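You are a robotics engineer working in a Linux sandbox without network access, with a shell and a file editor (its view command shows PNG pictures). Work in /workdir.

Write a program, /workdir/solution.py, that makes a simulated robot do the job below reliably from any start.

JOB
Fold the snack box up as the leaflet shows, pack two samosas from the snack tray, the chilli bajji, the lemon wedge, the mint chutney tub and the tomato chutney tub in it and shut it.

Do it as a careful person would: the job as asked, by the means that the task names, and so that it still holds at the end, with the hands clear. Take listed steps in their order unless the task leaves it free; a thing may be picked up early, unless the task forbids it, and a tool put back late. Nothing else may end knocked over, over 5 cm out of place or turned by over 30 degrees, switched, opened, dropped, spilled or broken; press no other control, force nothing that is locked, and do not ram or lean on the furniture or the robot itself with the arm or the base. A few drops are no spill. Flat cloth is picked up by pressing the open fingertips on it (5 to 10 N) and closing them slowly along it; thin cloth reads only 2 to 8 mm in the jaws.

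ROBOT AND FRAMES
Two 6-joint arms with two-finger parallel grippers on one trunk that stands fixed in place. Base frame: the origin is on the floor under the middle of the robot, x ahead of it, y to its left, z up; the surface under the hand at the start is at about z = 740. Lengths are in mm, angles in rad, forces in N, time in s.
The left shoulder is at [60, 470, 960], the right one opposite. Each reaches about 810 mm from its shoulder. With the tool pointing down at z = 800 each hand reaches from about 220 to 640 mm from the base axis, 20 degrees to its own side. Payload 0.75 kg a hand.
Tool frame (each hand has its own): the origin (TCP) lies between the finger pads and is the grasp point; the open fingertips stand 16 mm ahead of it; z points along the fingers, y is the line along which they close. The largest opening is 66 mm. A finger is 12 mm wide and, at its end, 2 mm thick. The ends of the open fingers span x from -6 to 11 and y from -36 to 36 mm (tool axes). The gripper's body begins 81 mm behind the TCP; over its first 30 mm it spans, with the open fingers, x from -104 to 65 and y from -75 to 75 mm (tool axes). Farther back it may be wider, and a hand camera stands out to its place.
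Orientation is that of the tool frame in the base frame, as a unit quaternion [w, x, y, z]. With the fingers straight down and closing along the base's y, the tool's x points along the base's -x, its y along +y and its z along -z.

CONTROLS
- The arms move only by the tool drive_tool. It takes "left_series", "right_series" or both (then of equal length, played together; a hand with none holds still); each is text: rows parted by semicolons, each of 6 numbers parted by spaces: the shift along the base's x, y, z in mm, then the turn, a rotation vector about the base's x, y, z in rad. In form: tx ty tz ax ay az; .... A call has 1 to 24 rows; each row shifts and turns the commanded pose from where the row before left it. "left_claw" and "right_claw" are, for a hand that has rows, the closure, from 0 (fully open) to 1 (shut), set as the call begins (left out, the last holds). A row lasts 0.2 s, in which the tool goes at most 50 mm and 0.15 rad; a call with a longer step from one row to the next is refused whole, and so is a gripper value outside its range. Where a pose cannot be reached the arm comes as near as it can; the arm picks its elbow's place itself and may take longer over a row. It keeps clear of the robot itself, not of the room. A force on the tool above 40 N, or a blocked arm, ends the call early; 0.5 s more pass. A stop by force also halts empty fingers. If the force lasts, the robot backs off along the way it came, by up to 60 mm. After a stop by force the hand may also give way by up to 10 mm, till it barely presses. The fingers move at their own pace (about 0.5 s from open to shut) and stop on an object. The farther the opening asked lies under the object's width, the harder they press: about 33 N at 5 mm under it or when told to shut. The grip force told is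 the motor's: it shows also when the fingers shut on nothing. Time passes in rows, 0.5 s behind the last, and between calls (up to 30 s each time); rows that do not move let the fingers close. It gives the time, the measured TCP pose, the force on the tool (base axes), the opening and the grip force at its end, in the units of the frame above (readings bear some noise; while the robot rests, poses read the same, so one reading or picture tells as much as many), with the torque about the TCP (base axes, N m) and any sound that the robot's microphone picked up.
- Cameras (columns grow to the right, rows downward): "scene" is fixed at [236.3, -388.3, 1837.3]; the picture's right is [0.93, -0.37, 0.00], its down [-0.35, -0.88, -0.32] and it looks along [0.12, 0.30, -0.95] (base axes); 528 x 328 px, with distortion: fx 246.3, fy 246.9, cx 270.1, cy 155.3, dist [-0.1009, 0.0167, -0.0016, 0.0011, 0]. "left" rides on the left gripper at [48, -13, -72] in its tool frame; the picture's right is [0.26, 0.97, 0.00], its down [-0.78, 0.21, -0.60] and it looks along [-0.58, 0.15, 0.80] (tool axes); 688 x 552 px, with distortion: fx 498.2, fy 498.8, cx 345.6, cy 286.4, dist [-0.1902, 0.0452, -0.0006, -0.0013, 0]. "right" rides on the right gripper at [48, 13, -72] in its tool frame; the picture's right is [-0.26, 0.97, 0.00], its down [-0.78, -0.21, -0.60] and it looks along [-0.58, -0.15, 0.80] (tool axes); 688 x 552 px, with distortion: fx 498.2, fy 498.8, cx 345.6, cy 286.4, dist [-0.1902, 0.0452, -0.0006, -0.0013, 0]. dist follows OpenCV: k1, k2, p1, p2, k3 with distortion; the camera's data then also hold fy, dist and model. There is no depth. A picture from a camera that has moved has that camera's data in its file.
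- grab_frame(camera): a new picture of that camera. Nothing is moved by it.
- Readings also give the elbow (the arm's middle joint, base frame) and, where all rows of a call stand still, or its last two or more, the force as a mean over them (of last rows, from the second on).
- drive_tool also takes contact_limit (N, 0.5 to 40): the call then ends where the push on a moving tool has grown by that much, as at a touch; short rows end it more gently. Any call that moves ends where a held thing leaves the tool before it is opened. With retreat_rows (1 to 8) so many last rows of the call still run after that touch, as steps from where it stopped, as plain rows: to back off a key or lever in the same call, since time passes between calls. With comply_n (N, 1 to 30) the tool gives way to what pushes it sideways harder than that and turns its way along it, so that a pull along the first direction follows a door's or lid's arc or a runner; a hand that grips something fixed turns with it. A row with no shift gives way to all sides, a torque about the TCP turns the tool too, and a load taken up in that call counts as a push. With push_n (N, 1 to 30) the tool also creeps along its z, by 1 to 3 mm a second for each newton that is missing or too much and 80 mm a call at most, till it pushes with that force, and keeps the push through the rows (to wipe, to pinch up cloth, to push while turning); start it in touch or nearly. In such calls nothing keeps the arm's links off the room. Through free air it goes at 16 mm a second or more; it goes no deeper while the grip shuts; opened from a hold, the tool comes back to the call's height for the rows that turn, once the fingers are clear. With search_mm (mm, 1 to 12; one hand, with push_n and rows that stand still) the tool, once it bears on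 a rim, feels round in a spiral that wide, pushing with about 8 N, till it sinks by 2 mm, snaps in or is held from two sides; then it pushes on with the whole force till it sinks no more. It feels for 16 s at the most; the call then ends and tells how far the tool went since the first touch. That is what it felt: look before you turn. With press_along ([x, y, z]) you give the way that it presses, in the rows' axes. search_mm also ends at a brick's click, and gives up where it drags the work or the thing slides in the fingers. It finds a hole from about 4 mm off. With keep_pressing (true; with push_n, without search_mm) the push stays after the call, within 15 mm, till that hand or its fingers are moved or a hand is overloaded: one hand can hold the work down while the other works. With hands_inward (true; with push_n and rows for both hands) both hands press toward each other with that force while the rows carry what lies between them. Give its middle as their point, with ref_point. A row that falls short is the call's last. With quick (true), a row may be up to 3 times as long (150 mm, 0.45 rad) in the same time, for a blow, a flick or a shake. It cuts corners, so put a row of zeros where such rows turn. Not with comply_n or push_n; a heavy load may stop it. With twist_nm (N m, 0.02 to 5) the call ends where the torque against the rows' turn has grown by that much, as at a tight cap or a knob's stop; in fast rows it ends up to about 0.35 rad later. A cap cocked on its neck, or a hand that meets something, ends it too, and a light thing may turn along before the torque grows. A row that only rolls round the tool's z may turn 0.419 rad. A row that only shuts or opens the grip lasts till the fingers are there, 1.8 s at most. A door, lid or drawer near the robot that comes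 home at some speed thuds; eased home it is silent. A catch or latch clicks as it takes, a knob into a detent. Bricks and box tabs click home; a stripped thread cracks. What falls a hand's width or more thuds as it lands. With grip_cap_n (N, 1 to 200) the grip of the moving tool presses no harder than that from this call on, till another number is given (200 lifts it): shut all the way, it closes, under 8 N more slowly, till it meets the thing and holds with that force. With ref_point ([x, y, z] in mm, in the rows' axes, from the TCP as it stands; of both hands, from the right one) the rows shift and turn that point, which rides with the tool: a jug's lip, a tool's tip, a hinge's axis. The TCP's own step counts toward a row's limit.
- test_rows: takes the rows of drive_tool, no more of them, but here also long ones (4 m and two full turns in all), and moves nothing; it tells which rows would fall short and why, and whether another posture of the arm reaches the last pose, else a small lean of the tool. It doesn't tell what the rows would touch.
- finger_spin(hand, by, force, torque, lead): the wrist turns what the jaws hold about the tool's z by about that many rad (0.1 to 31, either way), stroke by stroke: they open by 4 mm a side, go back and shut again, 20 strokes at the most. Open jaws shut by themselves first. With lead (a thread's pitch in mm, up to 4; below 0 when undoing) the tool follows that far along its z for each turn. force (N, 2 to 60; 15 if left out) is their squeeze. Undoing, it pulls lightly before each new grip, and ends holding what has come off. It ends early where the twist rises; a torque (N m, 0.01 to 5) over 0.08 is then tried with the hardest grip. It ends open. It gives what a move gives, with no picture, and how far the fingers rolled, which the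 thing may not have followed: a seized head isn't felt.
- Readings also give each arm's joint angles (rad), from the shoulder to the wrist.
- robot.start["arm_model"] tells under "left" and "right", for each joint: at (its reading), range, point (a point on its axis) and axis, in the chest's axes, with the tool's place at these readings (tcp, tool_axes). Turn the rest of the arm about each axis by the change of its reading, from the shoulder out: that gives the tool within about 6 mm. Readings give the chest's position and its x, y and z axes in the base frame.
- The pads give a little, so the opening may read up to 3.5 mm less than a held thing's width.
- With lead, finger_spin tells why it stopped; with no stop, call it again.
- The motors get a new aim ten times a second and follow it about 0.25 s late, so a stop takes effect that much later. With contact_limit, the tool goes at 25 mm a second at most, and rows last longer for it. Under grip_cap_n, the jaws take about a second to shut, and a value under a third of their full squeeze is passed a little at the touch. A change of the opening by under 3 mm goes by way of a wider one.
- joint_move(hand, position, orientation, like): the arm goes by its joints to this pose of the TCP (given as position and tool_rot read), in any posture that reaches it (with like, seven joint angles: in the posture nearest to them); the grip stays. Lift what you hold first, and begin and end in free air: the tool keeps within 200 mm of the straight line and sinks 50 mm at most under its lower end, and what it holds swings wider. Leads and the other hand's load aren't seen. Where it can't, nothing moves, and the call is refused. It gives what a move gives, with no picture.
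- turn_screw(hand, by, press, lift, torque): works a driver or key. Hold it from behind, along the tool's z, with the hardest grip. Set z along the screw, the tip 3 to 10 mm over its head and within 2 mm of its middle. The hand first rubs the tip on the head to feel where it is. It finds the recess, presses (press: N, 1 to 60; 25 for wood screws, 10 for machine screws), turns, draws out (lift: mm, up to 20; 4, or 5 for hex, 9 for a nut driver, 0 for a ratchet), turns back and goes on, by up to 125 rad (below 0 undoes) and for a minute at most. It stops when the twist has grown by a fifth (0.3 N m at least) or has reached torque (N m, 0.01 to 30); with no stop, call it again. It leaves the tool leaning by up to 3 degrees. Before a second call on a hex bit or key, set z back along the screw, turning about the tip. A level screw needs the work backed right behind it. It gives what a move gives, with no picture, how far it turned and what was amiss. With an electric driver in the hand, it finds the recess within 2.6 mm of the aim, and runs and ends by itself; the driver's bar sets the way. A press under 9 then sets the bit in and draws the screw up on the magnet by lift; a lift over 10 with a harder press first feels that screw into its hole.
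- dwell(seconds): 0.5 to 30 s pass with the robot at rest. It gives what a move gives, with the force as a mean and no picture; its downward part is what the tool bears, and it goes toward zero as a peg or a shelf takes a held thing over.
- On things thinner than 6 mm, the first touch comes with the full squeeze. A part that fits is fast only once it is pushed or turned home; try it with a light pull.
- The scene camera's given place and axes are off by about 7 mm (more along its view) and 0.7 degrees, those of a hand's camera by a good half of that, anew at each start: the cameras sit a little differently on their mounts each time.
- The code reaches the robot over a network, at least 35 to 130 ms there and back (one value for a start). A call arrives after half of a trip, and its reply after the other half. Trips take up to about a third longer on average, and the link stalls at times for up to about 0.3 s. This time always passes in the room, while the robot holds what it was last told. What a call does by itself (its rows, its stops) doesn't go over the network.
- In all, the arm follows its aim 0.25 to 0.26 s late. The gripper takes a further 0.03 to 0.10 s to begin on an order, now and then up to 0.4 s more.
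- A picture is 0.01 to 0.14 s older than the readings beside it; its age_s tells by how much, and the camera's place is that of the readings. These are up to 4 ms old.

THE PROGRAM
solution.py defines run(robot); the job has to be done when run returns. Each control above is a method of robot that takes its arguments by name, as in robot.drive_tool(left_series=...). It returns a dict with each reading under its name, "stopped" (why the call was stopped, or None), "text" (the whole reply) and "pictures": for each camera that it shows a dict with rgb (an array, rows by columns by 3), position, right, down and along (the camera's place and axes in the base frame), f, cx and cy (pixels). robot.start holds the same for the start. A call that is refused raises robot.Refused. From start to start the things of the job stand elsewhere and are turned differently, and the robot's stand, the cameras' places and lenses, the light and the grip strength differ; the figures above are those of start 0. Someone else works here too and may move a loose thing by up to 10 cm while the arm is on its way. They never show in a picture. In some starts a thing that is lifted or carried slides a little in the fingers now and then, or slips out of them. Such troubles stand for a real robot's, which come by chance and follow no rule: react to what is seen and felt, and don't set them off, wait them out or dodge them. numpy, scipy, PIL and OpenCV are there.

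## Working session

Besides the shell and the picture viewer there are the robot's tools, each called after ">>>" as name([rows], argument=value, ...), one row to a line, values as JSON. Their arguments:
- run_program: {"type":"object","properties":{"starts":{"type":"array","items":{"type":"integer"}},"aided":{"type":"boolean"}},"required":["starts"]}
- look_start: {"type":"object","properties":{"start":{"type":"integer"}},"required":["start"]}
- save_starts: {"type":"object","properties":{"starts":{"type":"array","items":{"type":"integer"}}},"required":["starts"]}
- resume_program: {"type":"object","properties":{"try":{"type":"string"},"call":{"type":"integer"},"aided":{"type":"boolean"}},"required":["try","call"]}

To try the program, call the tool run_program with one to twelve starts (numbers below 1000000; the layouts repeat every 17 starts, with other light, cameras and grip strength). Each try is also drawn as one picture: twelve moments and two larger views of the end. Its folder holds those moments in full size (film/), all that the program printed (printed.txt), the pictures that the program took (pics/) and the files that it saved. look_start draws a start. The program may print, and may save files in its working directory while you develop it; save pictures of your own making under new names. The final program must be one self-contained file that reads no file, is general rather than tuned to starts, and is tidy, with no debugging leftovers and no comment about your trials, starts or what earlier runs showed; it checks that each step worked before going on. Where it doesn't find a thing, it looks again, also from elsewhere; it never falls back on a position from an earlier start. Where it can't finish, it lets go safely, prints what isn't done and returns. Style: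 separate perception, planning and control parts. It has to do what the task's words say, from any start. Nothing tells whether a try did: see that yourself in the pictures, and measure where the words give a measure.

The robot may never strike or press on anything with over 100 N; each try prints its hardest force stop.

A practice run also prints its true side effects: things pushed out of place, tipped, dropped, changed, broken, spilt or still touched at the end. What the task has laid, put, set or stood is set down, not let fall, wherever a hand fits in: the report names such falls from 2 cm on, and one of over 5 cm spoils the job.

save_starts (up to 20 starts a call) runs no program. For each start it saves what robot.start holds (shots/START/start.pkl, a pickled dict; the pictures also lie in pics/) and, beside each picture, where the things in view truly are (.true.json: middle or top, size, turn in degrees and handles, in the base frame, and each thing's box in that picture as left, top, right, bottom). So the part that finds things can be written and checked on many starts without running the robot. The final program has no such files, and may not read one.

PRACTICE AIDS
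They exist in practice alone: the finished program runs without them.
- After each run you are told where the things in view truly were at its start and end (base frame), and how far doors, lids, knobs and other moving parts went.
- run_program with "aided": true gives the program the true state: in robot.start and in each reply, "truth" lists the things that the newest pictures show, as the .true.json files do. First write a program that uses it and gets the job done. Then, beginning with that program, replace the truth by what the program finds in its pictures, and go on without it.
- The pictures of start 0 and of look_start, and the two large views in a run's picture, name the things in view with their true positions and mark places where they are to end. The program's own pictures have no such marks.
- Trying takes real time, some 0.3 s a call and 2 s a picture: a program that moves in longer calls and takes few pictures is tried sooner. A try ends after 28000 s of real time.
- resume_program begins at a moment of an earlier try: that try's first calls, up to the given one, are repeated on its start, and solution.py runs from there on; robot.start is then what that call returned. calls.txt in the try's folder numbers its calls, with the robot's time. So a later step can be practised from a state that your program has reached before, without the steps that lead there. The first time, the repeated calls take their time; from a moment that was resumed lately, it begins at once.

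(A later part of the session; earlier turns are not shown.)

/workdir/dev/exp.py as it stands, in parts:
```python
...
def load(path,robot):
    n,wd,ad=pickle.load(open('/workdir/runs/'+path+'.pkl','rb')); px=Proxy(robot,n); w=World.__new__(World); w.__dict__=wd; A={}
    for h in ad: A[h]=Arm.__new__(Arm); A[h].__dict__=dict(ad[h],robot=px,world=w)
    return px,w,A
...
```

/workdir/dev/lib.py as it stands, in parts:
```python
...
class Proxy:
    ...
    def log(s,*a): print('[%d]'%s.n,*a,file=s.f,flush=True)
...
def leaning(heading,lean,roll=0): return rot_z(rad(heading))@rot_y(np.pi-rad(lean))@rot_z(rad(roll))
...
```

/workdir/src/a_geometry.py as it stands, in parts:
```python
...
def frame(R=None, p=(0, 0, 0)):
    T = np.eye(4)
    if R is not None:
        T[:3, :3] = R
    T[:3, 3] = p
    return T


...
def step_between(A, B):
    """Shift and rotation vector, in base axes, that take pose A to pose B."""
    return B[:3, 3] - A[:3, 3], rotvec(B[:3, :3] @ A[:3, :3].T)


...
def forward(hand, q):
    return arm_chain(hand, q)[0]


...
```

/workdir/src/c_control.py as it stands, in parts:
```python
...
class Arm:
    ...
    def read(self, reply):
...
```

```bash
cd /workdir && cat src/b_perception.py
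```

```text
# ======================================================================================
# Perception
# ======================================================================================

class View:
    """One picture, with the maps that the fits use."""

    def __init__(self, camera, picture, q=None, opening=OPEN):
        self.camera, self.q, self.opening = camera, q, opening
        self.lens = Lens(picture)
        self.rgb = np.asarray(picture["rgb"])
        smooth = cv2.GaussianBlur(self.rgb.astype(np.float32), (0, 0), 0.8)
        self.smooth = smooth
        self.tan = np.log((smooth[..., 0] + 25) / (smooth[..., 2] + 25))
        self.light = np.log(smooth.mean(2) + 25)
        size = 3 if camera == "scene" else 9
        dark = (smooth.max(2) < 62) & (self.tan < 0.3)
        dark = cv2.morphologyEx(dark.astype(np.uint8), cv2.MORPH_OPEN, np.ones((size, size)))
        self.hidden = cv2.dilate(dark, np.ones((size + 2, size + 2)))


def sample(image, pixels, order=1):
    return map_coordinates(image, [pixels[..., 1], pixels[..., 0]], order=order, mode="nearest")


def strongest_steps(response, count):
    """Sub-pixel places (from the middle) and heights of the highest peaks in each row."""
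    middle = response[:, 1:-1]
    peaks = np.where((middle >= response[:, :-2]) & (middle > response[:, 2:]), middle, 0)
    best = np.argsort(-peaks, axis=1)[:, :count]
    a, b, c = (np.take_along_axis(response, best + k, 1) for k in (0, 1, 2))
    place = best + 1 - response.shape[1] // 2 + np.clip(
        0.5 * (a - c) / np.minimum(a - 2 * b + c, -1e-9), -0.5, 0.5)
    return place, np.take_along_axis(peaks, best, 1)


def nominal_mount(hand):
    s = SIDE[hand]
    along = unit([-0.5775, -0.153 * s, 0.802])
    right = vec(-0.256 * s, 0.9667, 0)
    right = unit(right - along * (along @ right))
    return frame(np.array([right, np.cross(along, right), along]).T, [48.4, 12.8 * s, -72.3])


def finger_edges(opening):
    """Points on the fingers' outlines (tool frame), directions along them and into them."""
    points, along, into = [], [], []
    for s in (-1, 1):
        def at(x, y, z):
            return vec(x, s * (opening / 2 + y), z)
        for a, b, first, last in ((at(-1.05, 0, 16), at(-21.15, 5.5, -40), 0.1, 0.9),
                                  (at(8.7, 2, 16), at(16.05, 17.5, -20), 0.06, 0.75),
                                  (at(8.7, 0, 16), at(-1.05, 0, 16), 0.2, 0.8)):
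            for u in np.linspace(first, last, 10):
                p = a + u * (b - a)
                points.append(p)
                along.append(unit(b - a))
                into.append(at(2, 2 + 0.15 * (16 - p[2]), p[2] - 6) - p)
    return np.array(points), np.array(along), np.array(into)


def outline_samples(spacing):
    """Points along the cut edges of the blank: panel, flat place, outward direction, weight."""
    rows = []
    shapes = [(name, p.outline, [i for i in range(len(p.outline) - 1) if i not in p.creased], 1)
              for name, p in PANELS.items()] + [("floor", slot, range(4), -1) for slot in SLOTS]
    for name, outline, segments, solid in shapes:
        for i in segments:
            a, b = outline[i], outline[(i + 1) % len(outline)]
            length = np.linalg.norm(b - a)
            if length < 8:
                continue
            out = vec(b[1] - a[1], a[0] - b[0]) / length
            if inside_polygon(((a + b) / 2 + out * 0.5)[None], outline)[0] == (solid > 0):
                out = -out
            count = max(2, int(length / spacing))
            for u in np.linspace(2.5 / length, 1 - 2.5 / length, count):
                rows.append((name, a + u * (b - a), out, min(1.0, 4 / count)))
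    names, places, outs, weights = zip(*rows)
    return np.array(names), np.array(places), np.array(outs), np.array(weights)


EDGE_PANEL, EDGE_PLACE, EDGE_OUT, EDGE_WEIGHT = outline_samples(6.0)


class World:
    """A Kalman filter over the box, its creases, the arms' errors and the cameras' mounts."""

    LOCAL = vec(0.8, 0.8, 0.8, 0.003, 0.003, 0.003)     # what the arm model leaves unexplained

    def __init__(self, scene_picture):
        spreads = {"box": [300, 300, 3], "scene": [7, 7, 10, 0.012, 0.012, 0.012]}
        for hand in HANDS:
            spreads[hand, "joints"] = rad([1, 1, 1, 2.5, 2.5, 3])
            spreads[hand, "stand"] = [1.5, 1.5, 1.2, 0.002, 0.002, 0.002]
            spreads[hand, "local"] = self.LOCAL
            spreads[hand, "mount"] = [3.5, 3.5, 3.5, 0.005, 0.005, 0.005]
        spreads.update({name: [1e-4] for name in CREASES})
        self.at, first = {}, 0
        for key, spread in spreads.items():
            self.at[key] = slice(first, first + len(spread))
            first += len(spread)
        self.x = np.zeros(first)
        self.P = np.diag(np.concatenate(list(spreads.values())) ** 2)
        self.scene = given_camera_pose(scene_picture)
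        self.last_seen_from = {}

    # ---- what the state says ---------------------------------------------------------

    def _nudge(self, key):
        v = self.x[self.at[key]]
        return frame(rot(v[3:]), v[:3])

    def _stand(self, hand):
        middle = frame(p=(420, 0, TABLE_Z))
        return middle @ self._nudge((hand, "stand")) @ inverse(middle)

    def box(self):
        x, y, yaw = self.x[self.at["box"]]
        return frame(rot_z(yaw), (x, y, TABLE_Z))

    def angle(self, name):
        return self.x[self.at[name]][0]

    def angles(self):
        return {name: self.angle(name) for name in CREASES}

    def frames(self):
        return panel_frames(self.box(), self.angles())

    def spread(self, key):
        return np.sqrt(np.diag(self.P)[self.at[key]])

    def tool(self, hand, q):
        """Where the tool truly is when the joints read q."""
        return (self._stand(hand) @ forward(hand, q + self.x[self.at[hand, "joints"]])
                @ self._nudge((hand, "local")))

    def readings_for(self, hand, T):
        """What the joints read when the tool truly is at T (None out of reach)."""
        q = joints_for(hand, inverse(self._stand(hand)) @ T @ inverse(self._nudge((hand, "local"))))
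        return None if q is None else q - self.x[self.at[hand, "joints"]]

    def mount(self, hand):
        v, nominal = self.x[self.at[hand, "mount"]], nominal_mount(hand)
        return frame(rot(v[3:]) @ nominal[:3, :3], nominal[:3, 3] + v[:3])

    def camera(self, view):
        if view.camera == "scene":
            v = self.x[self.at["scene"]]
            return frame(rot(v[3:]) @ self.scene[:3, :3], self.scene[:3, 3] + v[:3])
        return self.tool(view.camera, view.q) @ self.mount(view.camera)

    # ---- changes that the robot knows of ---------------------------------------------

    def assume(self, key, value, spread):
        at = self.at[key]
        self.x[at] = value
        self.P[at, :] = 0
        self.P[:, at] = 0
        self.P[at, at] = np.diag(np.atleast_1d(spread) ** 2.0)

    def loosen(self, key, spread):
        self.P[self.at[key], self.at[key]] += np.diag(np.atleast_1d(spread) ** 2.0)

    def _arm_moved(self, view):
        T, before = forward(view.camera, view.q), self.last_seen_from.get(view.camera)
        self.last_seen_from[view.camera] = T
        if before is not None:
            shift, turn = step_between(before, T)
            keep = 0.95 * np.exp(-np.linalg.norm(shift) / 200 - np.linalg.norm(turn))
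            at = self.at[view.camera, "local"]
            self.x[at] *= keep
            self.P[at, :] *= keep
            self.P[:, at] *= keep
            self.loosen((view.camera, "local"), self.LOCAL * np.sqrt(1 - keep ** 2))

    # ---- derivatives -----------------------------------------------------------------

    def _camera_jacobian(self, view, points, gradient):
        """Change of gradient . (point as the camera sees it) with each state."""
        J = np.zeros((len(points), len(self.x)))

        def rigid(key, centre, axes):
            J[:, self.at[key]] = -np.c_[gradient @ axes, np.cross(points - centre, gradient) @ axes]

        eye = self.camera(view)[:3, 3]
        if view.camera == "scene":
            rigid("scene", eye, np.eye(3))
            return J
        hand = view.camera
        tool, joints, axes = arm_chain(hand, view.q + self.x[self.at[hand, "joints"]])
        rigid((hand, "stand"), vec(420, 0, TABLE_Z), np.eye(3))
        rigid((hand, "local"), tool[:3, 3], tool[:3, :3])
        rigid((hand, "mount"), eye, tool[:3, :3])
        J[:, self.at[hand, "joints"]] = -np.array(
            [np.cross(points - p, gradient) @ a for p, a in zip(joints, axes)]).T
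        return J

    def _box_jacobian(self, frames, panels, points, gradient):
        J = np.zeros((len(points), len(self.x)))
        J[:, self.at["box"]] = np.c_[gradient[:, :2],
                                     np.cross(points - frames["floor"][:3, 3], gradient)[:, 2]]
        for name in set(panels):
            rows = panels == name
            for crease in lineage(name):
                T, panel = frames[crease], PANELS[crease]
                J[rows, self.at[crease].start] = (
                    np.cross(points[rows] - apply(T, panel.pivot), gradient[rows])
                    @ (T[:3, :3] @ panel.axis))
        return J

    # ---- fitting edges ---------------------------------------------------------------

    def _fit(self, measure, widest):
        """Iterated update from edge searches; gives the last search and which points agree."""
        x0, P0 = self.x.copy(), self.P.copy()
        found = None
        for reach in [r for r in (60, 40, 26, 16, 10, 6, 4) if r <= widest]:
            found = measure(P0, reach)
            if found is None:
                self.x = x0
                return None, None
            J, places, heights, noise, weight = (found[k] for k in
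                                                 ("J", "places", "heights", "noise", "weight"))
            start = self.x.copy()
            for tolerance in (reach / 2, reach / 4, reach / 6):
                miss = places - (J @ (self.x - start))[:, None]
                scale = np.maximum(noise, tolerance)[:, None]
                belief = heights / (1 + (miss / scale) ** 2)
                pick = belief.argmax(1)[:, None]
                w = weight * np.take_along_axis(belief, pick, 1)[:, 0] / scale[:, 0] ** 2
                target = np.take_along_axis(places, pick, 1)[:, 0] + J @ (start - x0)
                P = np.linalg.solve(np.eye(len(x0)) + P0 @ (J.T * w) @ J, P0)
                self.x = x0 + P @ (J.T @ (w * target))
        self.P = (P + P.T) / 2
        miss = abs(places - (J @ (self.x - start))[:, None])
        return found, ((miss < 2 * noise[:, None]) & (heights > 0.3)).any(1)

    @staticmethod
    def _across(view, Q, along, outward):
        """Pixels of edge points (camera frame), outward normals and their gradients."""
        uv = view.lens.pixels(Q)
        tangent = view.lens.pixels(Q + 0.3 * along) - uv
        normal = np.c_[-tangent[:, 1], tangent[:, 0]]
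        normal /= np.maximum(np.linalg.norm(normal, axis=1, keepdims=True), 1e-9)
        side = (normal * (view.lens.pixels(Q + 0.3 * outward) - uv)).sum(1)
        normal *= np.where(side < 0, -1, 1)[:, None]
        gradient = np.array([((view.lens.pixels(Q + 0.1 * e) - uv) * normal).sum(1) / 0.1
                             for e in np.eye(3)]).T
        return uv, normal, gradient

    def see_fingers(self, view):
        """Find the camera's place on the hand from the fingers' outlines; gives the share seen."""
        hand = view.camera
        points, along, into = finger_edges(view.opening)

        def measure(_, reach):
            C = self.mount(hand)
            R = C[:3, :3]
            uv, normal, gradient = self._across(view, apply(inverse(C), points), along @ R, -into @ R)
            line = uv[:, None] + np.arange(-reach, reach + 1)[None, :, None] * normal[:, None]
            profile = sample(view.light, line)
            darkest = np.percentile(sample(view.light, uv - 0.0 * normal), 10)
            response = np.gradient(profile, axis=1) * (np.roll(profile, 3, 1) < darkest + 0.7)
            places, heights = strongest_steps(response, 3)
            gradient = gradient @ R.T
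            J = np.zeros((len(points), len(self.x)))
            J[:, self.at[hand, "mount"]] = -np.c_[gradient, np.cross(points - C[:3, 3], gradient)]
            return dict(J=J, places=places, heights=np.clip(heights / 0.1 - 0.3, 0, 1),
                        noise=np.full(len(points), 0.6), weight=np.full(len(points), 0.3))

        _, agree = self._fit(measure, 60)
        return agree.mean()

    def _own_fingers(self, view):
        """Mask of the part of a hand's picture that its own fingers cover."""
        mask = np.zeros(view.light.shape, np.uint8)
        to_camera = inverse(self.mount(view.camera))
        for s in (-1, 1):
            corners = FINGER_HULL * [1, s, 1] + [0, s * view.opening / 2, 0]
            pairs = (corners[:, None] + corners[None]).reshape(-1, 3) / 2
            uv = view.lens.pixels(apply(to_camera, pairs))
            cv2.fillConvexPoly(mask, cv2.convexHull(np.clip(uv, -2000, 2000).astype(np.int32)), 1)
        return cv2.dilate(mask, np.ones((9, 9)))

    def _box_edges(self, view, frames):
        """The cut edges that this view should show, each on the face turned to the camera."""
        C = self.camera(view)
        eye = C[:3, 3]
        points, outward, along = (np.zeros((len(EDGE_PANEL), 3)) for _ in range(3))
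        facing = np.zeros(len(EDGE_PANEL))
        for name, T in frames.items():
            rows = EDGE_PANEL == name
            count = rows.sum()
            height = apply(inverse(T), eye)[2] - CARD / 2
            points[rows] = apply(T, np.c_[EDGE_PLACE[rows], np.full(count, CARD * (height > 0))])
            outward[rows] = np.c_[EDGE_OUT[rows], np.zeros(count)] @ T[:3, :3].T
            along[rows] = np.cross(T[:3, 2], outward[rows])
            facing[rows] = abs(height) / np.linalg.norm(points[rows] - eye, axis=1)
        Q = apply(inverse(C), points)
        ok = view.lens.shows(Q) & (facing > 0.12)
        ok[ok] = ray_hits(frames, eye, (points - 0.3 * outward - eye)[ok]).min(0) > 1 - 2 / Q[ok, 2]
        R = C[:3, :3]
        uv, normal, gradient = self._across(view, Q[ok], along[ok] @ R, outward[ok] @ R)
        if not ok.any():
            return None
        beyond = view.lens.rays(uv + normal * (3 * view.lens.focal[0] / Q[ok, 2:] + 1)) @ R.T
        on_card = np.isfinite(ray_hits(frames, eye, beyond).min(0))
        return dict(panels=EDGE_PANEL[ok], points=points[ok], uv=uv, normal=normal,
                    gradient=gradient @ R.T, on_card=on_card, weight=EDGE_WEIGHT[ok],
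                    depth=Q[ok, 2])

    def see_box(self, view):
        """Update from one picture; gives, for each panel, the edge points sought and found."""
        hidden = view.hidden
        if view.camera != "scene":
            self._arm_moved(view)
            hidden = hidden | self._own_fingers(view)

        def measure(P0, reach):
            frames = self.frames()
            e = self._box_edges(view, frames)
            if e is None:
                return None
            J = (self._camera_jacobian(view, e["points"], e["gradient"])
                 + self._box_jacobian(frames, e["panels"], e["points"], e["gradient"]))
            offsets = np.arange(-reach, reach + 1)
            line = e["uv"][:, None] + offsets[None, :, None] * e["normal"][:, None]
            free = (sample(hidden, line, 0) == 0) & (line > 1).all(2) & (line < view.lens.size - 2).all(2)
            tan_drop = -np.gradient(sample(view.tan, line), axis=1) / 0.06
            light_step = abs(np.gradient(sample(view.light, line), axis=1)) / 0.05
            response = np.where(e["on_card"][:, None], light_step * (reach <= 6), tan_drop)
            expected = np.sqrt(((J @ P0) * J).sum(1))
            response *= free & (abs(offsets) <= 3.5 * expected[:, None] + 4)
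            places, heights = strongest_steps(response, 3)
            noise = np.hypot(0.4, np.where(e["on_card"], 0.8, 0.4) * view.lens.focal[0] / e["depth"])
            clear = free[:, max(0, reach - 3):reach + 4].all(1)
            e.update(J=J, places=places, heights=np.clip(heights - 0.4, 0, 1), noise=noise,
                     weight=e["weight"] * np.where(e["on_card"], 0.3, 1), clear=clear)
            return e

        found, agree = self._fit(measure, 10 if view.camera == "scene" else 60)
        view.edges, view.agree = found, agree
        if found is None:
            return {}
        sought = found["clear"] & ~found["on_card"]
        return {name: (int((sought & (found["panels"] == name)).sum()),
                       int((sought & agree & (found["panels"] == name)).sum()))
                for name in PANELS}


FINGER_HULL = vec((8.7, 0, 16), (8.7, 2, 16), (-1, 0, 16), (-1, 2, 16), (17, 4, -24),
                  (17, 19.5, -24), (-21, 5.5, -40), (-21, 26, -40), (-30, 8, -62), (15, 30, -48))


def find_blank(world, view):
    """Coarse place (x, y, yaw) of the flat blank in the scene picture, and how well it fits."""
    cell = 5.0
    X, Y = np.meshgrid(np.arange(-250, 1150, cell), np.arange(-900, 900, cell))
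    Q = apply(inverse(world.camera(view)), np.stack([X, Y, np.full(X.shape, TABLE_Z + CARD)], -1))
    uv = view.lens.pixels(Q)
    seen = view.lens.shows(Q, 1) & (sample(view.hidden, uv, 0) == 0)
    tan = sample(view.tan, uv)
    near = seen & (abs(X - 450) < 220) & (abs(Y) < 420)
    low, high = np.percentile(tan[near], [15, 92])
    evidence = (np.clip((tan - (low + high) / 2) / (high - low) * 4, -1, 1) * seen).astype(np.float32)
    best, half = (-np.inf, None), 84
    for yaw in rad(np.arange(0, 360, 3)):
        shape = np.zeros((2 * half + 1,) * 2, np.uint8)
        for panel in PANELS.values():
            corners = panel.outline @ rot_z(yaw)[:2, :2].T / cell + half
            cv2.fillPoly(shape, [np.round(corners * 16).astype(np.int32)], 1, shift=4)
        ring = cv2.dilate(shape, np.ones((9, 9))) - shape
        rim = shape - cv2.erode(shape, np.ones((9, 9)))
        template = (0.3 * shape + rim - 1.3 * ring).astype(np.float32)
        score = cv2.matchTemplate(evidence, template / abs(template).sum(), cv2.TM_CCORR)
        row, col = np.unravel_index(score.argmax(), score.shape)
        if score[row, col] > best[0]:
            best = score[row, col], vec(X[0, col + half], Y[row + half, 0], wrap(yaw))
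    return best[1], best[0]
```

```bash
cd /workdir && cat src/c_control.py dev/lib.py dev/exp.py solution.py
```

```text
# ======================================================================================
# Control
# ======================================================================================

PLAY = rad([0.25, 0.7, 0.38, 0.3, 0.2, 0.3])        # how far each joint trails its aim
STIFFNESS = vec(43, 265, 227, 10.4, 37, 10.4)       # of the joints, N m per rad
ROW_TIME, MOST_ROWS = 0.2, 24


class Arm:
    """Leads one soft arm along true poses, making up for its joints' friction and errors."""

    def __init__(self, robot, world, hand):
        self.robot, self.world, self.hand = robot, world, hand
        self.read(robot.start)
        self.aim = self.q.copy()            # what the motors were last told
        self.goal = self.q.copy()           # where the joints should be
        self.push = np.zeros(3)             # force that the fingertips should exert
        self.trend = np.zeros(6)            # the way each joint last went
        self.sag = np.zeros(6)              # steady part of reading minus aim

    def read(self, reply):
        hand = self.hand
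        w, x, y, z = reply[hand + "_tool_rot"]
        angles = np.delete(np.array(reply[hand + "_joint angles"], float), 2)
        T = frame(Rotation.from_quat([x, y, z, w]).as_matrix(), reply[hand + "_position"])
        q = joints_for(hand, T)
        self.q = angles if q is None or abs(q - angles).max() > 0.2 else q
        self.opening = float(reply[hand + "_gripper_width"])
        self.force = np.array(reply[hand + "_contact_force"], float)

    def pose(self):
        return self.world.tool(self.hand, self.q)

    def target(self):
        return self.world.tool(self.hand, self.goal)

    def tip(self):
        return apply(self.pose(), TIP)

    def _give(self, q, force):
        """How far the joints' aims must lead for the fingertips to exert this force."""
        T, points, axes = arm_chain(self.hand, q)
        return (np.cross(apply(T, TIP) - points, force) * axes).sum(1) / 1000 / STIFFNESS

    def _rows(self, stations, pushes, speed):
        """Joint goals and pushes, one for each row, through the stations, with a soft end."""
        fine, force, cost = [self.goal], [self.push], [0.0]
        T = forward(self.hand, self.goal)
        for q, push in zip(stations, pushes):
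            q0, push0 = fine[-1], force[-1]
            for u in np.linspace(0, 1, int(abs(q - q0).max() / 0.02) + 3)[1:]:
                fine.append(q0 + (q - q0) * u)
                force.append(push0 + (push - push0) * u)
                before, T = T, forward(self.hand, fine[-1])
                shift, turn = step_between(before, T)
                cost.append(cost[-1] + 1e-6 + max(
                    np.linalg.norm(shift) / (speed * ROW_TIME),
                    np.linalg.norm(turn) / min(0.1, speed * 0.0012),
                    abs(fine[-1] - fine[-2]).max() / 0.16,
                    np.linalg.norm(force[-1] - force[-2]) / 2.0))
        total = cost[-1]
        marks = np.linspace(0, total, int(np.ceil(total)) + 1)[1:]
        if total > 1.5 and speed > 45:
            last = marks[-1] - marks[-2]
            marks = np.r_[marks[0] * 0.35, marks[:-1], total - last * vec(0.45, 0.15, 0)]
        return [(np.array([np.interp(m, cost, c) for c in np.transpose(fine)]),
                 np.array([np.interp(m, cost, c) for c in np.transpose(force)])) for m in marks]

    def through_joints(self, stations, speed=140, claw=None, push=None, **options):
        """Go through joint readings; push is a force, or one for each station."""
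        pushes = np.broadcast_to(np.zeros(3) if push is None else push, (len(stations), 3))
        rows = self._rows(stations, pushes, speed)
        if claw is not None:
            options[self.hand + "_claw"] = float(np.clip(1 - claw / OPEN, 0, 1))
        reply = None
        for chunk in np.array_split(np.arange(len(rows)), -(-len(rows) // MOST_ROWS)):
            series = []
            for q, force in (rows[i] for i in chunk):
                lead = q + self._give(q, force)
                change = lead - self.goal - self._give(self.goal, self.push)
                self.trend = np.clip(self.trend + change / (0.12 * PLAY), -1, 1)
                aim = lead - self.sag + self.trend * PLAY
                series.append(np.concatenate(step_between(forward(self.hand, self.aim),
                                                          forward(self.hand, aim))))
                self.aim, self.goal, self.push = aim, q, force
            text = ";".join(" ".join("%.5f" % v for v in row) for row in series)
            reply = self.robot.drive_tool(**{self.hand + "_series": text}, **options)
            self.read(reply)
            if reply["stopped"] or "short by" in reply["text"]:
                self._start_afresh()
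                raise Trouble("the %s arm was held up (%s)"
                              % (self.hand, reply["stopped"] or "out of reach"))
        return reply

    def _start_afresh(self):
        """After a stop the motors' aim is where the arm stands."""
        self.goal, self.aim = self.q.copy(), self.q.copy()
        self.push, self.trend = np.zeros(3), np.zeros(6)

    def follow(self, poses, speed=50, **options):
        """Go through true poses in straight lines."""
        dense, pushes = [], []
        push = options.pop("push", None)
        wanted = np.broadcast_to(np.zeros(3) if push is None else push, (len(poses), 3))
        before, push0 = self.target(), self.push
        for T, push in zip(poses, wanted):
            shift, turn = step_between(before, T)
            count = int(max(np.linalg.norm(shift) / 12, np.linalg.norm(turn) / 0.08)) + 1
            for u in np.linspace(0, 1, count + 1)[1:]:
                dense.append(self.world.readings_for(self.hand, blend(before, T, u)))
                pushes.append(push0 + (push - push0) * u)
            before, push0 = T, push
        if any(q is None for q in dense):
            raise Trouble("a pose is out of the %s arm's reach" % self.hand)
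        return self.through_joints(dense, speed, push=np.array(pushes), **options)

    def learn(self):
        """In free air, whatever keeps the joints off their goal is sag."""
        self.sag += self.q - self.goal
        self.goal = self.q.copy()

    def settle(self, T, within=1.0, tries=3):
        """Bring the tool to a pose in free air."""
        for _ in range(tries):
            self.learn()
            if np.linalg.norm(self.tip() - apply(T, TIP)) < within:
                break
            self.follow([T], 40)

    def grip(self, opening, **options):
        return self.through_joints([self.goal], claw=opening, push=self.push, **options)

    def look(self):
        picture = self.robot.grab_frame(camera=self.hand)["pictures"][self.hand]
        q = joints_for(self.hand, given_camera_pose(picture) @ inverse(nominal_mount(self.hand)))
        return View(self.hand, picture, self.q if q is None else q, self.opening)
import glob,pickle,json,sys,os
for _f in sorted(glob.glob('/workdir/src/[a-e]_*.py')): exec(compile(open(_f).read(),_f,'exec'))
np.set_printoptions(precision=2,suppress=True,linewidth=200)
def overlay(view):
    im=(255*(view.rgb/255.)**0.7).astype(np.uint8).copy(); e=getattr(view,'edges',None)
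    if e is not None:
        for p,a,c,cl in zip(e['uv'],view.agree,e['on_card'],e['clear']):
            if cl: cv2.circle(im,tuple(np.round(p*16).astype(int)),16 if view.camera!='scene' else 6,((0,255,255) if a else (255,0,255)) if c else ((0,200,0) if a else (255,0,0)),-1,cv2.LINE_AA,4)
    return im
def sheet(ims,cols,path='/workdir/v/a.png',scale=1):
    ims=[cv2.resize(i,None,fx=scale,fy=scale,interpolation=cv2.INTER_AREA) if scale!=1 else i for i in ims]
    H=max(i.shape[0] for i in ims);W=max(i.shape[1] for i in ims); S=np.zeros((H*-(-len(ims)//cols),W*cols,3),np.uint8)
    for k,i in enumerate(ims): S[k//cols*H:k//cols*H+i.shape[0],k%cols*W:k%cols*W+i.shape[1]]=i
    cv2.imwrite(path,S[:,:,::-1])
import time
SHORT=lambda n:n.replace('snack box ','').replace('right ','R').replace('left ','L').replace(' wall','').replace(' ','')
class Proxy:
    "logs calls; keeps the newest truth"
    def __init__(s,robot,n=0): s.r=robot; s.start=robot.start; s.Refused=robot.Refused; s.n=n; s.truth={}; s.f=open('dbg.txt','w'); s.last=robot.start; s.take(robot.start); s.t0=time.time()
    def take(s,r):
        t=r.get('truth'); t=t['things'] if isinstance(t,dict) else (t or []); s.fresh=[]
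        for k in t:
            n=k['name']; n=n+'2' if n in s.fresh else n
            s.truth[n]=k; s.fresh.append(n)
    def __getattr__(s,m):
        if m.startswith('__'): raise AttributeError(m)
        def f(**kw):
            r=getattr(s.r,m)(**kw); s.n+=1; s.take(r)
            if 't' in r: s.last=r
            for l in r['text'].split('\n'):
                if l and not l.startswith(('left_','right_','t:','chest','taken')) and 'allow' not in l: s.log('   !',l[:230])
            return r
        return f
    def log(s,*a): print('[%d]'%s.n,*a,file=s.f,flush=True)
    def state(s):
        b=s.truth.get('snack box',{})
        return ('box %s %s tilt %s | '%(b.get('centre'),b.get('yaw'),b.get('tilt')))+' '.join('%s=%d'%(SHORT(n),s.truth[n]['now']) for n in s.fresh if 'now' in s.truth[n])
def truebox(px):
    b=px.truth['snack box']; return vec(*b['centre'][:2],rad(b['yaw']-90))
def save(name,view): cv2.imwrite(name+'.jpg',overlay(view)[:,:,::-1])
def tool_axes(z,y):
    z=unit(z); y=unit(np.asarray(y,float)-z*(z@y)); return np.array([np.cross(y,z),y,z]).T
def leaning(heading,lean,roll=0): return rot_z(rad(heading))@rot_y(np.pi-rad(lean))@rot_z(rad(roll))
def at(p,R,off=TIP): return frame(R,np.asarray(p,float)-R@off)
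exec(open('/workdir/dev/lib.py').read())
def fly(a,T,claw=None):
    a.through_joints([a.world.readings_for(a.hand,T)],claw=claw); a.learn()
def calibrate(px):
    w=World(px.start['pictures']['scene']); A={h:Arm(px,w,h) for h in HANDS}
    v=View('scene',px.start['pictures']['scene']); b,sc=find_blank(w,v); w.assume('box',b,[12,12,.05]); w.see_box(v)
    for h in HANDS: fly(A[h],frame(leaning(0,0),[330,-420*SIDE[h],1000]))
    for h in HANDS:
        a=A[h]; s=SIDE[h]
        for k,(dx,dy,z,hd,ln,rl) in enumerate([(-90,150,960,20,0,0),(-40,110,850,50,20,40),(-20,110,830,60,35,-50),(-110,200,840,-10,10,-30)]):
            c=w.box()[:3,3]; fly(a,frame(leaning(hd*s,ln,rl*s),[c[0]+dx,c[1]-s*dy,z])); v=a.look()
            if k==0: px.log('fingers',w.see_fingers(v))
            r=w.see_box(v); save('cal%s%d'%(h,k),v); px.log(h,np.sum(list(r.values()),0),w.x[:3]-truebox(px),np.degrees(w.x[w.at[h,'joints']]),w.x[w.at[h,'local']][:3])
        fly(a,frame(leaning(0,0),[330,-420*s,1000]))
    return w,A
def dump(name,px,w,A):
    pickle.dump((px.n,w.__dict__,{h:{k:v for k,v in a.__dict__.items() if k not in('robot','world')} for h,a in A.items()}),open(name+'.pkl','wb')); px.log('checkpoint',name)
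def load(path,robot):
    n,wd,ad=pickle.load(open('/workdir/runs/'+path+'.pkl','rb')); px=Proxy(robot,n); w=World.__new__(World); w.__dict__=wd; A={}
    for h in ad: A[h]=Arm.__new__(Arm); A[h].__dict__=dict(ad[h],robot=px,world=w)
    return px,w,A
def where(px,a,tag,off=TIP):
    Bi=inverse(a.world.box()); p=apply(Bi@a.pose(),off); px.log(tag,a.hand[0],'tip',p.round(1),'err',(p-apply(Bi@a.target(),off)).round(1),'F',(Bi[:3,:3]@a.force).round(1),'w',a.opening)
def snap(px,a,name,fit=False):
    v=a.look()
    if fit: a.world.see_box(v)
    save(name,v); px.log(name,px.state()); return v
exec(open('/workdir/dev/exp.py').read())
def run(robot):
    px=Proxy(robot); w,A=calibrate(px); dump('cal',px,w,A); L,R=A['left'],A['right']; B=w.box()
    # stiffness test on the bare table
    T=at([560,-300,760],leaning(30,25)); fly(R,frame(T[:3,:3],T[:3,3]+[0,0,60]),claw=0); R.follow([T]); R.settle(T); where(px,R,'above')
    for z in(748,744,741,739):
        T=at([560,-300,z],leaning(30,25)); R.follow([T],30); where(px,R,'z%d'%z)
    Bi=B[:3,:3].T
    for F in[(0,0,-3),(0,0,-6),(0,0,-12),(-1.5,3,-12),(1.5,-3,-12),(0,0,-12),(4,2,-12),(-4,-2,-12),(0,0,-12),(0,0,0)]:
        R.follow([T],30,push=F); r=px.dwell(seconds=1); R.read(r); px.log(F,R.tip().round(1),r['right_mean force'],np.degrees(R.q-R.aim))
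    R.follow([frame(T[:3,:3],T[:3,3]+[0,0,100])],100); where(px,R,'up'); R.learn()
    # hold
    H=B@at([55,-20,CARD],leaning(-140,40)); fly(L,frame(H[:3,:3],H[:3,3]+[0,0,50]),claw=0); H2=frame(H[:3,:3],H[:3,3]+[0,0,10]); L.follow([H2]); L.settle(H2)
    L.follow([H,H],30,push=[(0,0,0),(0,0,-8)]); where(px,L,'hold')
    # scoop the near side with the outer finger's inner face
    Rt=tool_axes([.45,-.45,-1],[0,1,0]); off=vec(3.5,33,16); P=lambda y,z:B@at([-40,y,z],Rt,off)
    px.log(np.degrees(w.readings_for('right',P(150,0))))
    fly(R,P(155,70),claw=66); R.follow([P(153,15)]); R.settle(P(153,15)); snap(px,R,'s0',True); B=w.box(); R.settle(P(153,10)); where(px,R,'pre',off)
    R.follow([P(153,2),P(153,2)],25,push=[(0,0,0),(0,0,-1.5)]); where(px,R,'down',off); dump('down',px,w,A)
    R.follow([P(140,2)],20,push=(0,0,-1)); where(px,R,'in',off); snap(px,R,'s1')
    for k,(y,z) in enumerate([(138,6),(136,12),(130,20),(120,28),(105,33),(95,33),(80,28)]):
        R.follow([P(y,z)],20); where(px,R,'lift',off); snap(px,R,'s%d'%(k+2))
    R.follow([P(130,50),P(130,90)],40); snap(px,R,'s9'); px.dwell(seconds=10); snap(px,R,'s10'); where(px,L,'hold')
```

```bash
cd /workdir && ls runs/007_start8 runs/007_start8/film && cat runs/007_start8/dbg.txt | tail -40
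```

```text
runs/007_start8:
cal.pkl
calleft0.jpg
calleft1.jpg
calleft2.jpg
calleft3.jpg
calls.txt
calright0.jpg
calright1.jpg
calright2.jpg
calright3.jpg
dbg.txt
film
film.png
pics
printed.txt
solution.py

runs/007_start8/film:
00_0s.png
01_12s.png
02_17s.png
03_29s.png
04_45s.png
05_51s.png
06_63s.png
07_68s.png
08_80s.png
09_93s.png
10_101s.png
11_107s.png
[4] fingers 0.9833333333333333
[4] left [110 110] [-15.06   5.26  -0.01] [-0.29 -0.31  0.46 -0.4   3.52  0.17] [ 0.06  0.06 -0.04]
[6] left [52 52] [-16.24   3.46  -0.  ] [ 0.66 -0.24  0.36 -0.58  3.58  1.81] [ 0.11 -0.15  0.11]
[8] left [136 129] [-16.71   4.26  -0.  ] [ 0.67 -0.38  0.27 -0.53  3.92  1.8 ] [-0.59  0.12 -0.06]
[10] left [100 100] [-16.6    3.98  -0.  ] [ 0.68 -0.34  0.2  -0.48  3.92  1.78] [-0.14 -0.15 -0.07]
[13] fingers 1.0
[13] right [116 115] [-13.85   5.98   0.  ] [ 0.19 -0.03  0.4   1.25  1.43  1.37] [ 0.07 -0.01  0.01]
[15] right [44 43] [-12.75   5.77   0.01] [-0.06 -0.04  0.35  1.22  1.44  0.9 ] [-0.17  0.14 -0.13]
[17] right [89 89] [-14.24   4.35   0.  ] [ 0.05 -0.38  0.77  1.21  1.56  1.28] [-0.38 -0.11 -0.57]
[19] right [69 68] [-13.67   4.5    0.  ] [-0.02 -0.22  0.49  1.22  1.72  1.17] [-0.38  0.48 -0.05]
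[20] checkpoint cal
[25] above r tip [-328.3 -170.3   21.2] err [-0.6 -2.5  1.2] F [ 3.4 -8.6 -5.3] w 0.0
[26] z748 r tip [-328.2 -169.3   10.5] err [-0.5 -1.5  2.5] F [-0.5  4.4  2.9] w 0.0
[27] z744 r tip [-328.8 -168.5    5.4] err [-1.  -0.7  1.4] F [-1.6  7.7  3.8] w 0.0
[28] z741 r tip [-328.8 -168.5    2.6] err [-1.  -0.7  1.6] F [-1.4  6.7  3.5] w 0.0
[29] z739 r tip [-328.6 -169.     2.2] err [-0.8 -1.2  3.2] F [-0.3  7.8  4.4] w 0.0
[31] (0, 0, -3) [ 562.2 -300.5  742.1] [3.9, 1.42, 7.81] [-0.13 -1.23 -0.13  4.79  0.45 -4.62]
[33] (0, 0, -6) [ 561.9 -300.5  742.1] [2.47, 1.77, 7.76] [-0.06 -1.6  -0.38  4.41  0.16 -4.04]
[35] (0, 0, -12) [ 561.8 -300.7  741.9] [7.11, 3.07, 10.71] [-0.09 -2.26 -0.92  4.76 -0.43 -4.65]
[37] (-1.5, 3, -12) [ 560.2 -299.9  741.8] [8.0, -3.98, 12.38] [-2.95 -2.34 -0.9   3.66 -0.58 -4.07]
[39] (1.5, -3, -12) [ 560.3 -300.8  741.9] [-2.72, 6.82, 12.43] [ 2.32 -1.91  0.14  5.98  0.5  -5.24]
[41] (0, 0, -12) [ 560.3 -300.3  741.9] [4.56, 0.23, 11.93] [-0.52 -2.12 -0.6   4.06 -0.09 -4.31]
[43] (4, 2, -12) [ 560.7 -296.3  742.6] [-1.28, -1.23, 2.34] [-0.66 -0.76  0.49  4.61  0.88 -4.91]
[45] (-4, -2, -12) [ 558.3 -298.1  741.8] [10.84, 5.98, 12.47] [ 0.77 -2.64 -1.22  4.76 -1.11 -4.3 ]
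[47] (0, 0, -12) [ 557.8 -298.1  742.3] [3.92, 1.75, 5.51] [-0.4  -1.11  0.07  5.08  0.74 -4.64]
[49] (0, 0, 0) [ 562.4 -296.5  745. ] [-3.04, 0.03, -1.76] [-0.39  0.23  0.89  5.41  1.19 -5.38]
[50] up r tip [-328.2 -169.8   98.2] err [-0.5 -2.1 -0.8] F [-0.7  0.8 -5.3] w 0.0
[56] hold l tip [ 55.3 -25.7  10.6] err [ 0.3 -5.7  7.7] F [-3.   0.6 12. ] w 0.0
[56] [ 70.08  36.36 104.1  -57.87  15.73  38.02]
[58]    ! right hand out of reach, approached as far as the arm can: row 7 (row 7: the arm would meet the robot's body; short by 9.0 mm and 0.0 rad)
```

View /workdir/runs/007_start8/film.png

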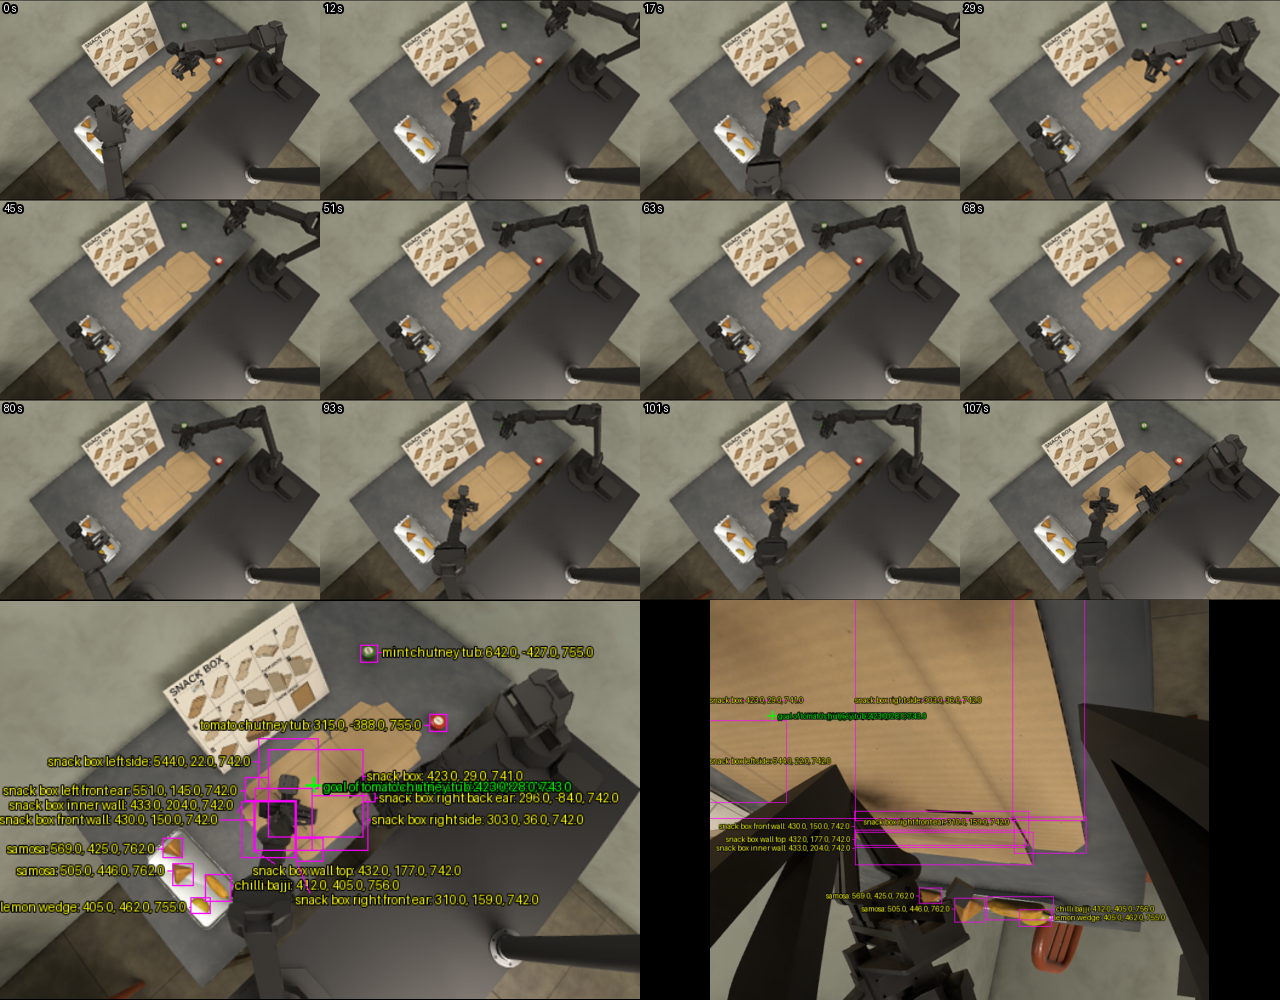

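```bash
cd /workdir && cat > solution.py <<'EOF'
exec(open('/workdir/dev/exp.py').read())
import re
def run(robot):
    px,w,A=load('007_start8/cal',robot); L,R=A['left'],A['right']
    T0=forward('right',R.aim)
    def test(poses):
        rows=[];b=T0
        for T in poses: rows.append(np.concatenate(step_between(b,T))); b=T
        r=robot.test_rows(right_series=';'.join(' '.join('%.4f'%v for v in x) for x in rows)); return r['text']
    first=True
    for name,Rm in (('down',leaning(90,0)),('l30',leaning(90,30)),('l30r90',leaning(90,30,90)),('l30r-90',leaning(90,30,-90)),('h45',leaning(45,32,-45))):
      for y in (0,):
        for x in (160,200,220,240,260,280,300):
            t=test([frame(Rm,[x,y,900]),frame(Rm,[x,y,700])])
            if first: px.log(t); first=False
            px.log(name,x,y,re.findall(r'row \d[^)]*',t)[-1:] )
EOF
```

```text
(no output)
```

>>> resume_program(try="007_start8", call=20, aided=true)

```text
start 8: the program ran to its end; ended at 49 s after 35 calls; force stops 0; side effects: none; picture: runs/008_start8/film.png
truly, at the start (base frame, mm): snack box middle [422.0, 31.0, 741.0], turned 177.0 degrees; samosa middle [569.0, 425.0, 762.0], turned 92.0 degrees; snack box inside top [422.0, 29.0, 743.0], turned 177.0 degrees; samosa middle [505.0, 446.0, 762.0], turned 152.0 degrees; chilli bajji middle [412.0, 405.0, 756.0], turned -178.0 degrees; lemon wedge middle [405.0, 462.0, 755.0], turned -168.0 degrees; mint chutney tub middle [642.0, -427.0, 755.0], turned 151.0 degrees; tomato chutney tub middle [315.0, -388.0, 755.0], turned 179.0 degrees; snack box right back ear middle [295.0, -83.0, 741.0], turned to 0.0 degrees (shut 90.0, open 0.0); snack box back wall middle [415.0, -90.0, 741.0], turned to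 -0.0 degrees (shut 90.0, open 0.0); snack box right lid wing middle [298.0, -203.0, 741.0], turned to 0.0 degrees (shut 90.0, open 0.0); snack box lid middle [409.0, -205.0, 741.0], turned to 0.0 degrees (shut 90.0, open 0.0); snack box right side middle [301.0, 37.0, 741.0], turned to 0.0 degrees (shut 90.0, open 0.0); snack box left back ear middle [536.0, -96.0, 741.0], turned to 0.0 degrees (shut 90.0, open 0.0); snack box left lid wing middle [520.0, -214.0, 741.0], turned to 0.0 degrees (shut 90.0, open 0.0); snack box left side middle [542.0, 24.0, 741.0], turned to 0.0 degrees (shut 90.0, open 0.0)
truly, at the end (base frame, mm): snack box middle [422.0, 31.0, 741.0], turned 177.0 degrees; samosa middle [569.0, 425.0, 762.0], turned 92.0 degrees; snack box inside top [422.0, 29.0, 743.0], turned 177.0 degrees; samosa middle [505.0, 446.0, 762.0], turned 152.0 degrees; chilli bajji middle [412.0, 405.0, 756.0], turned -178.0 degrees; lemon wedge middle [405.0, 462.0, 755.0], turned -168.0 degrees; mint chutney tub middle [642.0, -427.0, 755.0], turned 151.0 degrees; tomato chutney tub middle [315.0, -388.0, 755.0], turned 179.0 degrees; snack box lid flap middle [403.0, -316.0, 741.0], turned to 0.0 degrees (shut 90.0, open 0.0); snack tray middle [476.0, 436.0, 746.0], turned 92.0 degrees; snack box right lid wing middle [298.0, -203.0, 741.0], turned to 0.0 degrees (shut 90.0, open 0.0); snack box lid middle [409.0, -205.0, 741.0], turned to 0.0 degrees (shut 90.0, open 0.0); snack box inner wall middle [431.0, 206.0, 741.0], turned to 0.0 degrees (shut 90.0, open 0.0); snack box wall top middle [430.0, 179.0, 741.0], turned to -0.0 degrees (shut 90.0, open 0.0); snack box right front ear middle [308.0, 159.0, 741.0], turned to -0.0 degrees (shut 90.0, open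 0.0); snack box left lid wing middle [520.0, -214.0, 741.0], turned to 0.0 degrees (shut 90.0, open 0.0)
truly, parts that move: snack box right back ear turns from 90 (shut) to 0 (open) degrees: 0 at the start, 0 to 0 on the way, 0 at the end; snack box back wall turns from 90 (shut) to 0 (open) degrees: -0 at the start, -0 to -0 on the way, -0 at the end; snack box right lid wing turns from 90 (shut) to 0 (open) degrees: 0 at the start, 0 to 0 on the way, 0 at the end; snack box lid turns from 90 (shut) to 0 (open) degrees: 0 at the start, 0 to 0 on the way, 0 at the end; snack box right side turns from 90 (shut) to 0 (open) degrees: 0 at the start, 0 to 0 on the way, 0 at the end; snack box left back ear turns from 90 (shut) to 0 (open) degrees: 0 at the start, 0 to 0 on the way, 0 at the end; snack box left lid wing turns from 90 (shut) to 0 (open) degrees: 0 at the start, 0 to 0 on the way, 0 at the end; snack box left side turns from 90 (shut) to 0 (open) degrees: 0 at the start, 0 to 0 on the way, 0 at the end
```

```bash
cd /workdir && cat $(ls -d runs/* | tail -1)/dbg.txt | cut -c1-260
```

```text
[20] right hand would fall short: row 2 (row 2: the arm would meet the robot's body; short by 142.0 mm and 0.0 rad; no clear posture reaches the last pose from here)
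[20] down 160 0 ["row 2 (row 2: the arm would meet the robot's body; short by 142.0 mm and 0.0 rad; no clear posture reaches the last pose from here"]
[20] down 200 0 ["row 2 (row 2: the arm would meet the robot's body; short by 142.0 mm and 0.0 rad; no clear posture reaches the last pose from here"]
[20] down 220 0 ["row 2 (row 2: the arm would meet the robot's body; short by 120.0 mm and 0.0 rad; no clear posture reaches the last pose from here; it does with the tool turned by [0.0, 0.524, 0.0] rad about the base axes"]
[20] down 240 0 ["row 2 (row 2: the arm would meet the robot's body; short by 51.0 mm and 0.0 rad; no clear posture reaches the last pose from here; it does with the tool turned by [-0.192, 0.192, 0.0] rad about the base axes"]
[20] down 260 0 []
[20] down 280 0 []
[20] down 300 0 []
[20] l30 160 0 ["row 2 (row 2: the arm would meet the robot's body; short by 145.0 mm and 0.0 rad; no clear posture reaches the last pose from here"]
[20] l30 200 0 ["row 2 (row 2: the arm would meet the robot's body; short by 145.0 mm and 0.0 rad; no clear posture reaches the last pose from here"]
[20] l30 220 0 ["row 2 (row 2: the arm would meet the robot's body; short by 126.0 mm and 0.0 rad; no clear posture reaches the last pose from here; it does with the tool turned by [0.0, 0.454, 0.262] rad about the base axes"]
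[20] l30 240 0 ["row 2 (row 2: the arm would meet the robot's body; short by 70.0 mm and 0.0 rad; no clear posture reaches the last pose from here; it does with the tool turned by [-0.192, 0.157, 0.105] rad about the base axes"]
[20] l30 260 0 []
[20] l30 280 0 []
[20] l30 300 0 []
[20] l30r90 160 0 ["row 2 (row 2: the arm would meet the robot's body; short by 159.0 mm and 0.0 rad; no clear posture reaches the last pose from here"]
[20] l30r90 200 0 ["row 2 (row 2: the arm would meet the robot's body; short by 122.0 mm and 0.0 rad; no clear posture reaches the last pose from here; it does with the tool turned by [0.0, 0.454, 0.279] rad about the base axes"]
[20] l30r90 220 0 ["row 2 (row 2: the arm would meet the robot's body; short by 62.0 mm and 0.0 rad; no clear posture reaches the last pose from here; it does with the tool turned by [0.0, 0.227, 0.14] rad about the base axes"]
[20] l30r90 240 0 ["row 2 (row 2: the arm would meet the robot's body; short by 52.0 mm and 0.0 rad; no clear posture reaches the last pose from here; it does with the tool turned by [-0.192, 0.157, 0.087] rad about the base axes"]
[20] l30r90 260 0 []
[20] l30r90 280 0 []
[20] l30r90 300 0 []
[20] l30r-90 160 0 ["row 2 (row 2: the arm would meet the robot's body; short by 158.0 mm and 0.0 rad; no clear posture reaches the last pose from here"]
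[20] l30r-90 200 0 ["row 2 (row 2: the arm would meet the robot's body; short by 112.0 mm and 0.0 rad; no clear posture reaches the last pose from here"]
[20] l30r-90 220 0 ["row 2 (row 2: the arm would meet the robot's body; short by 49.0 mm and 0.0 rad; no clear posture reaches the last pose from here; it does with the tool turned by [0.0, 0.454, 0.244] rad about the base axes"]
[20] l30r-90 240 0 ["row 2 (row 2: the arm would meet the robot's body; short by 49.0 mm and 0.0 rad; no clear posture reaches the last pose from here; it does with the tool turned by [-0.367, 0.314, 0.192] rad about the base axes"]
[20] l30r-90 260 0 ["row 2 (row 2: the arm would meet the robot's body; short by 49.0 mm and 0.0 rad; no clear posture reaches the last pose from here; it does with the tool turned by [0.0, 0.227, 0.122] rad about the base axes"]
[20] l30r-90 280 0 ["row 2 (row 2: the arm would meet the robot's body; short by 46.0 mm and 0.0 rad; no clear posture reaches the last pose from here; it does with the tool turned by [-0.192, 0.157, 0.087] rad about the base axes"]
[20] l30r-90 300 0 []
[20] h45 160 0 ["row 2 (row 2: the arm would meet the robot's body; short by 156.0 mm and 0.0 rad; no clear posture reaches the last pose from here"]
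[20] h45 200 0 ["row 2 (row 2: the arm would meet the robot's body; short by 156.0 mm and 0.0 rad; no clear posture reaches the last pose from here"]
[20] h45 220 0 ["row 2 (row 2: the arm would meet the robot's body; short by 140.0 mm and 0.0 rad; no clear posture reaches the last pose from here"]
[20] h45 240 0 ["row 2 (row 2: the arm would meet the robot's body; short by 123.0 mm and 0.0 rad; no clear posture reaches the last pose from here"]
[20] h45 260 0 ["row 2 (row 2: the arm would meet the robot's body; short by 96.0 mm and 0.0 rad; no clear posture reaches the last pose from here; it does with the tool turned by [-0.367, 0.367, 0.017] rad about the base axes"]
[20] h45 280 0 ["row 2 (row 2: the arm would meet the robot's body; short by 72.0 mm and 0.0 rad; no clear posture reaches the last pose from here; it does with the tool turned by [-0.192, 0.175, 0.0] rad about the base axes"]
[20] h45 300 0 []
```

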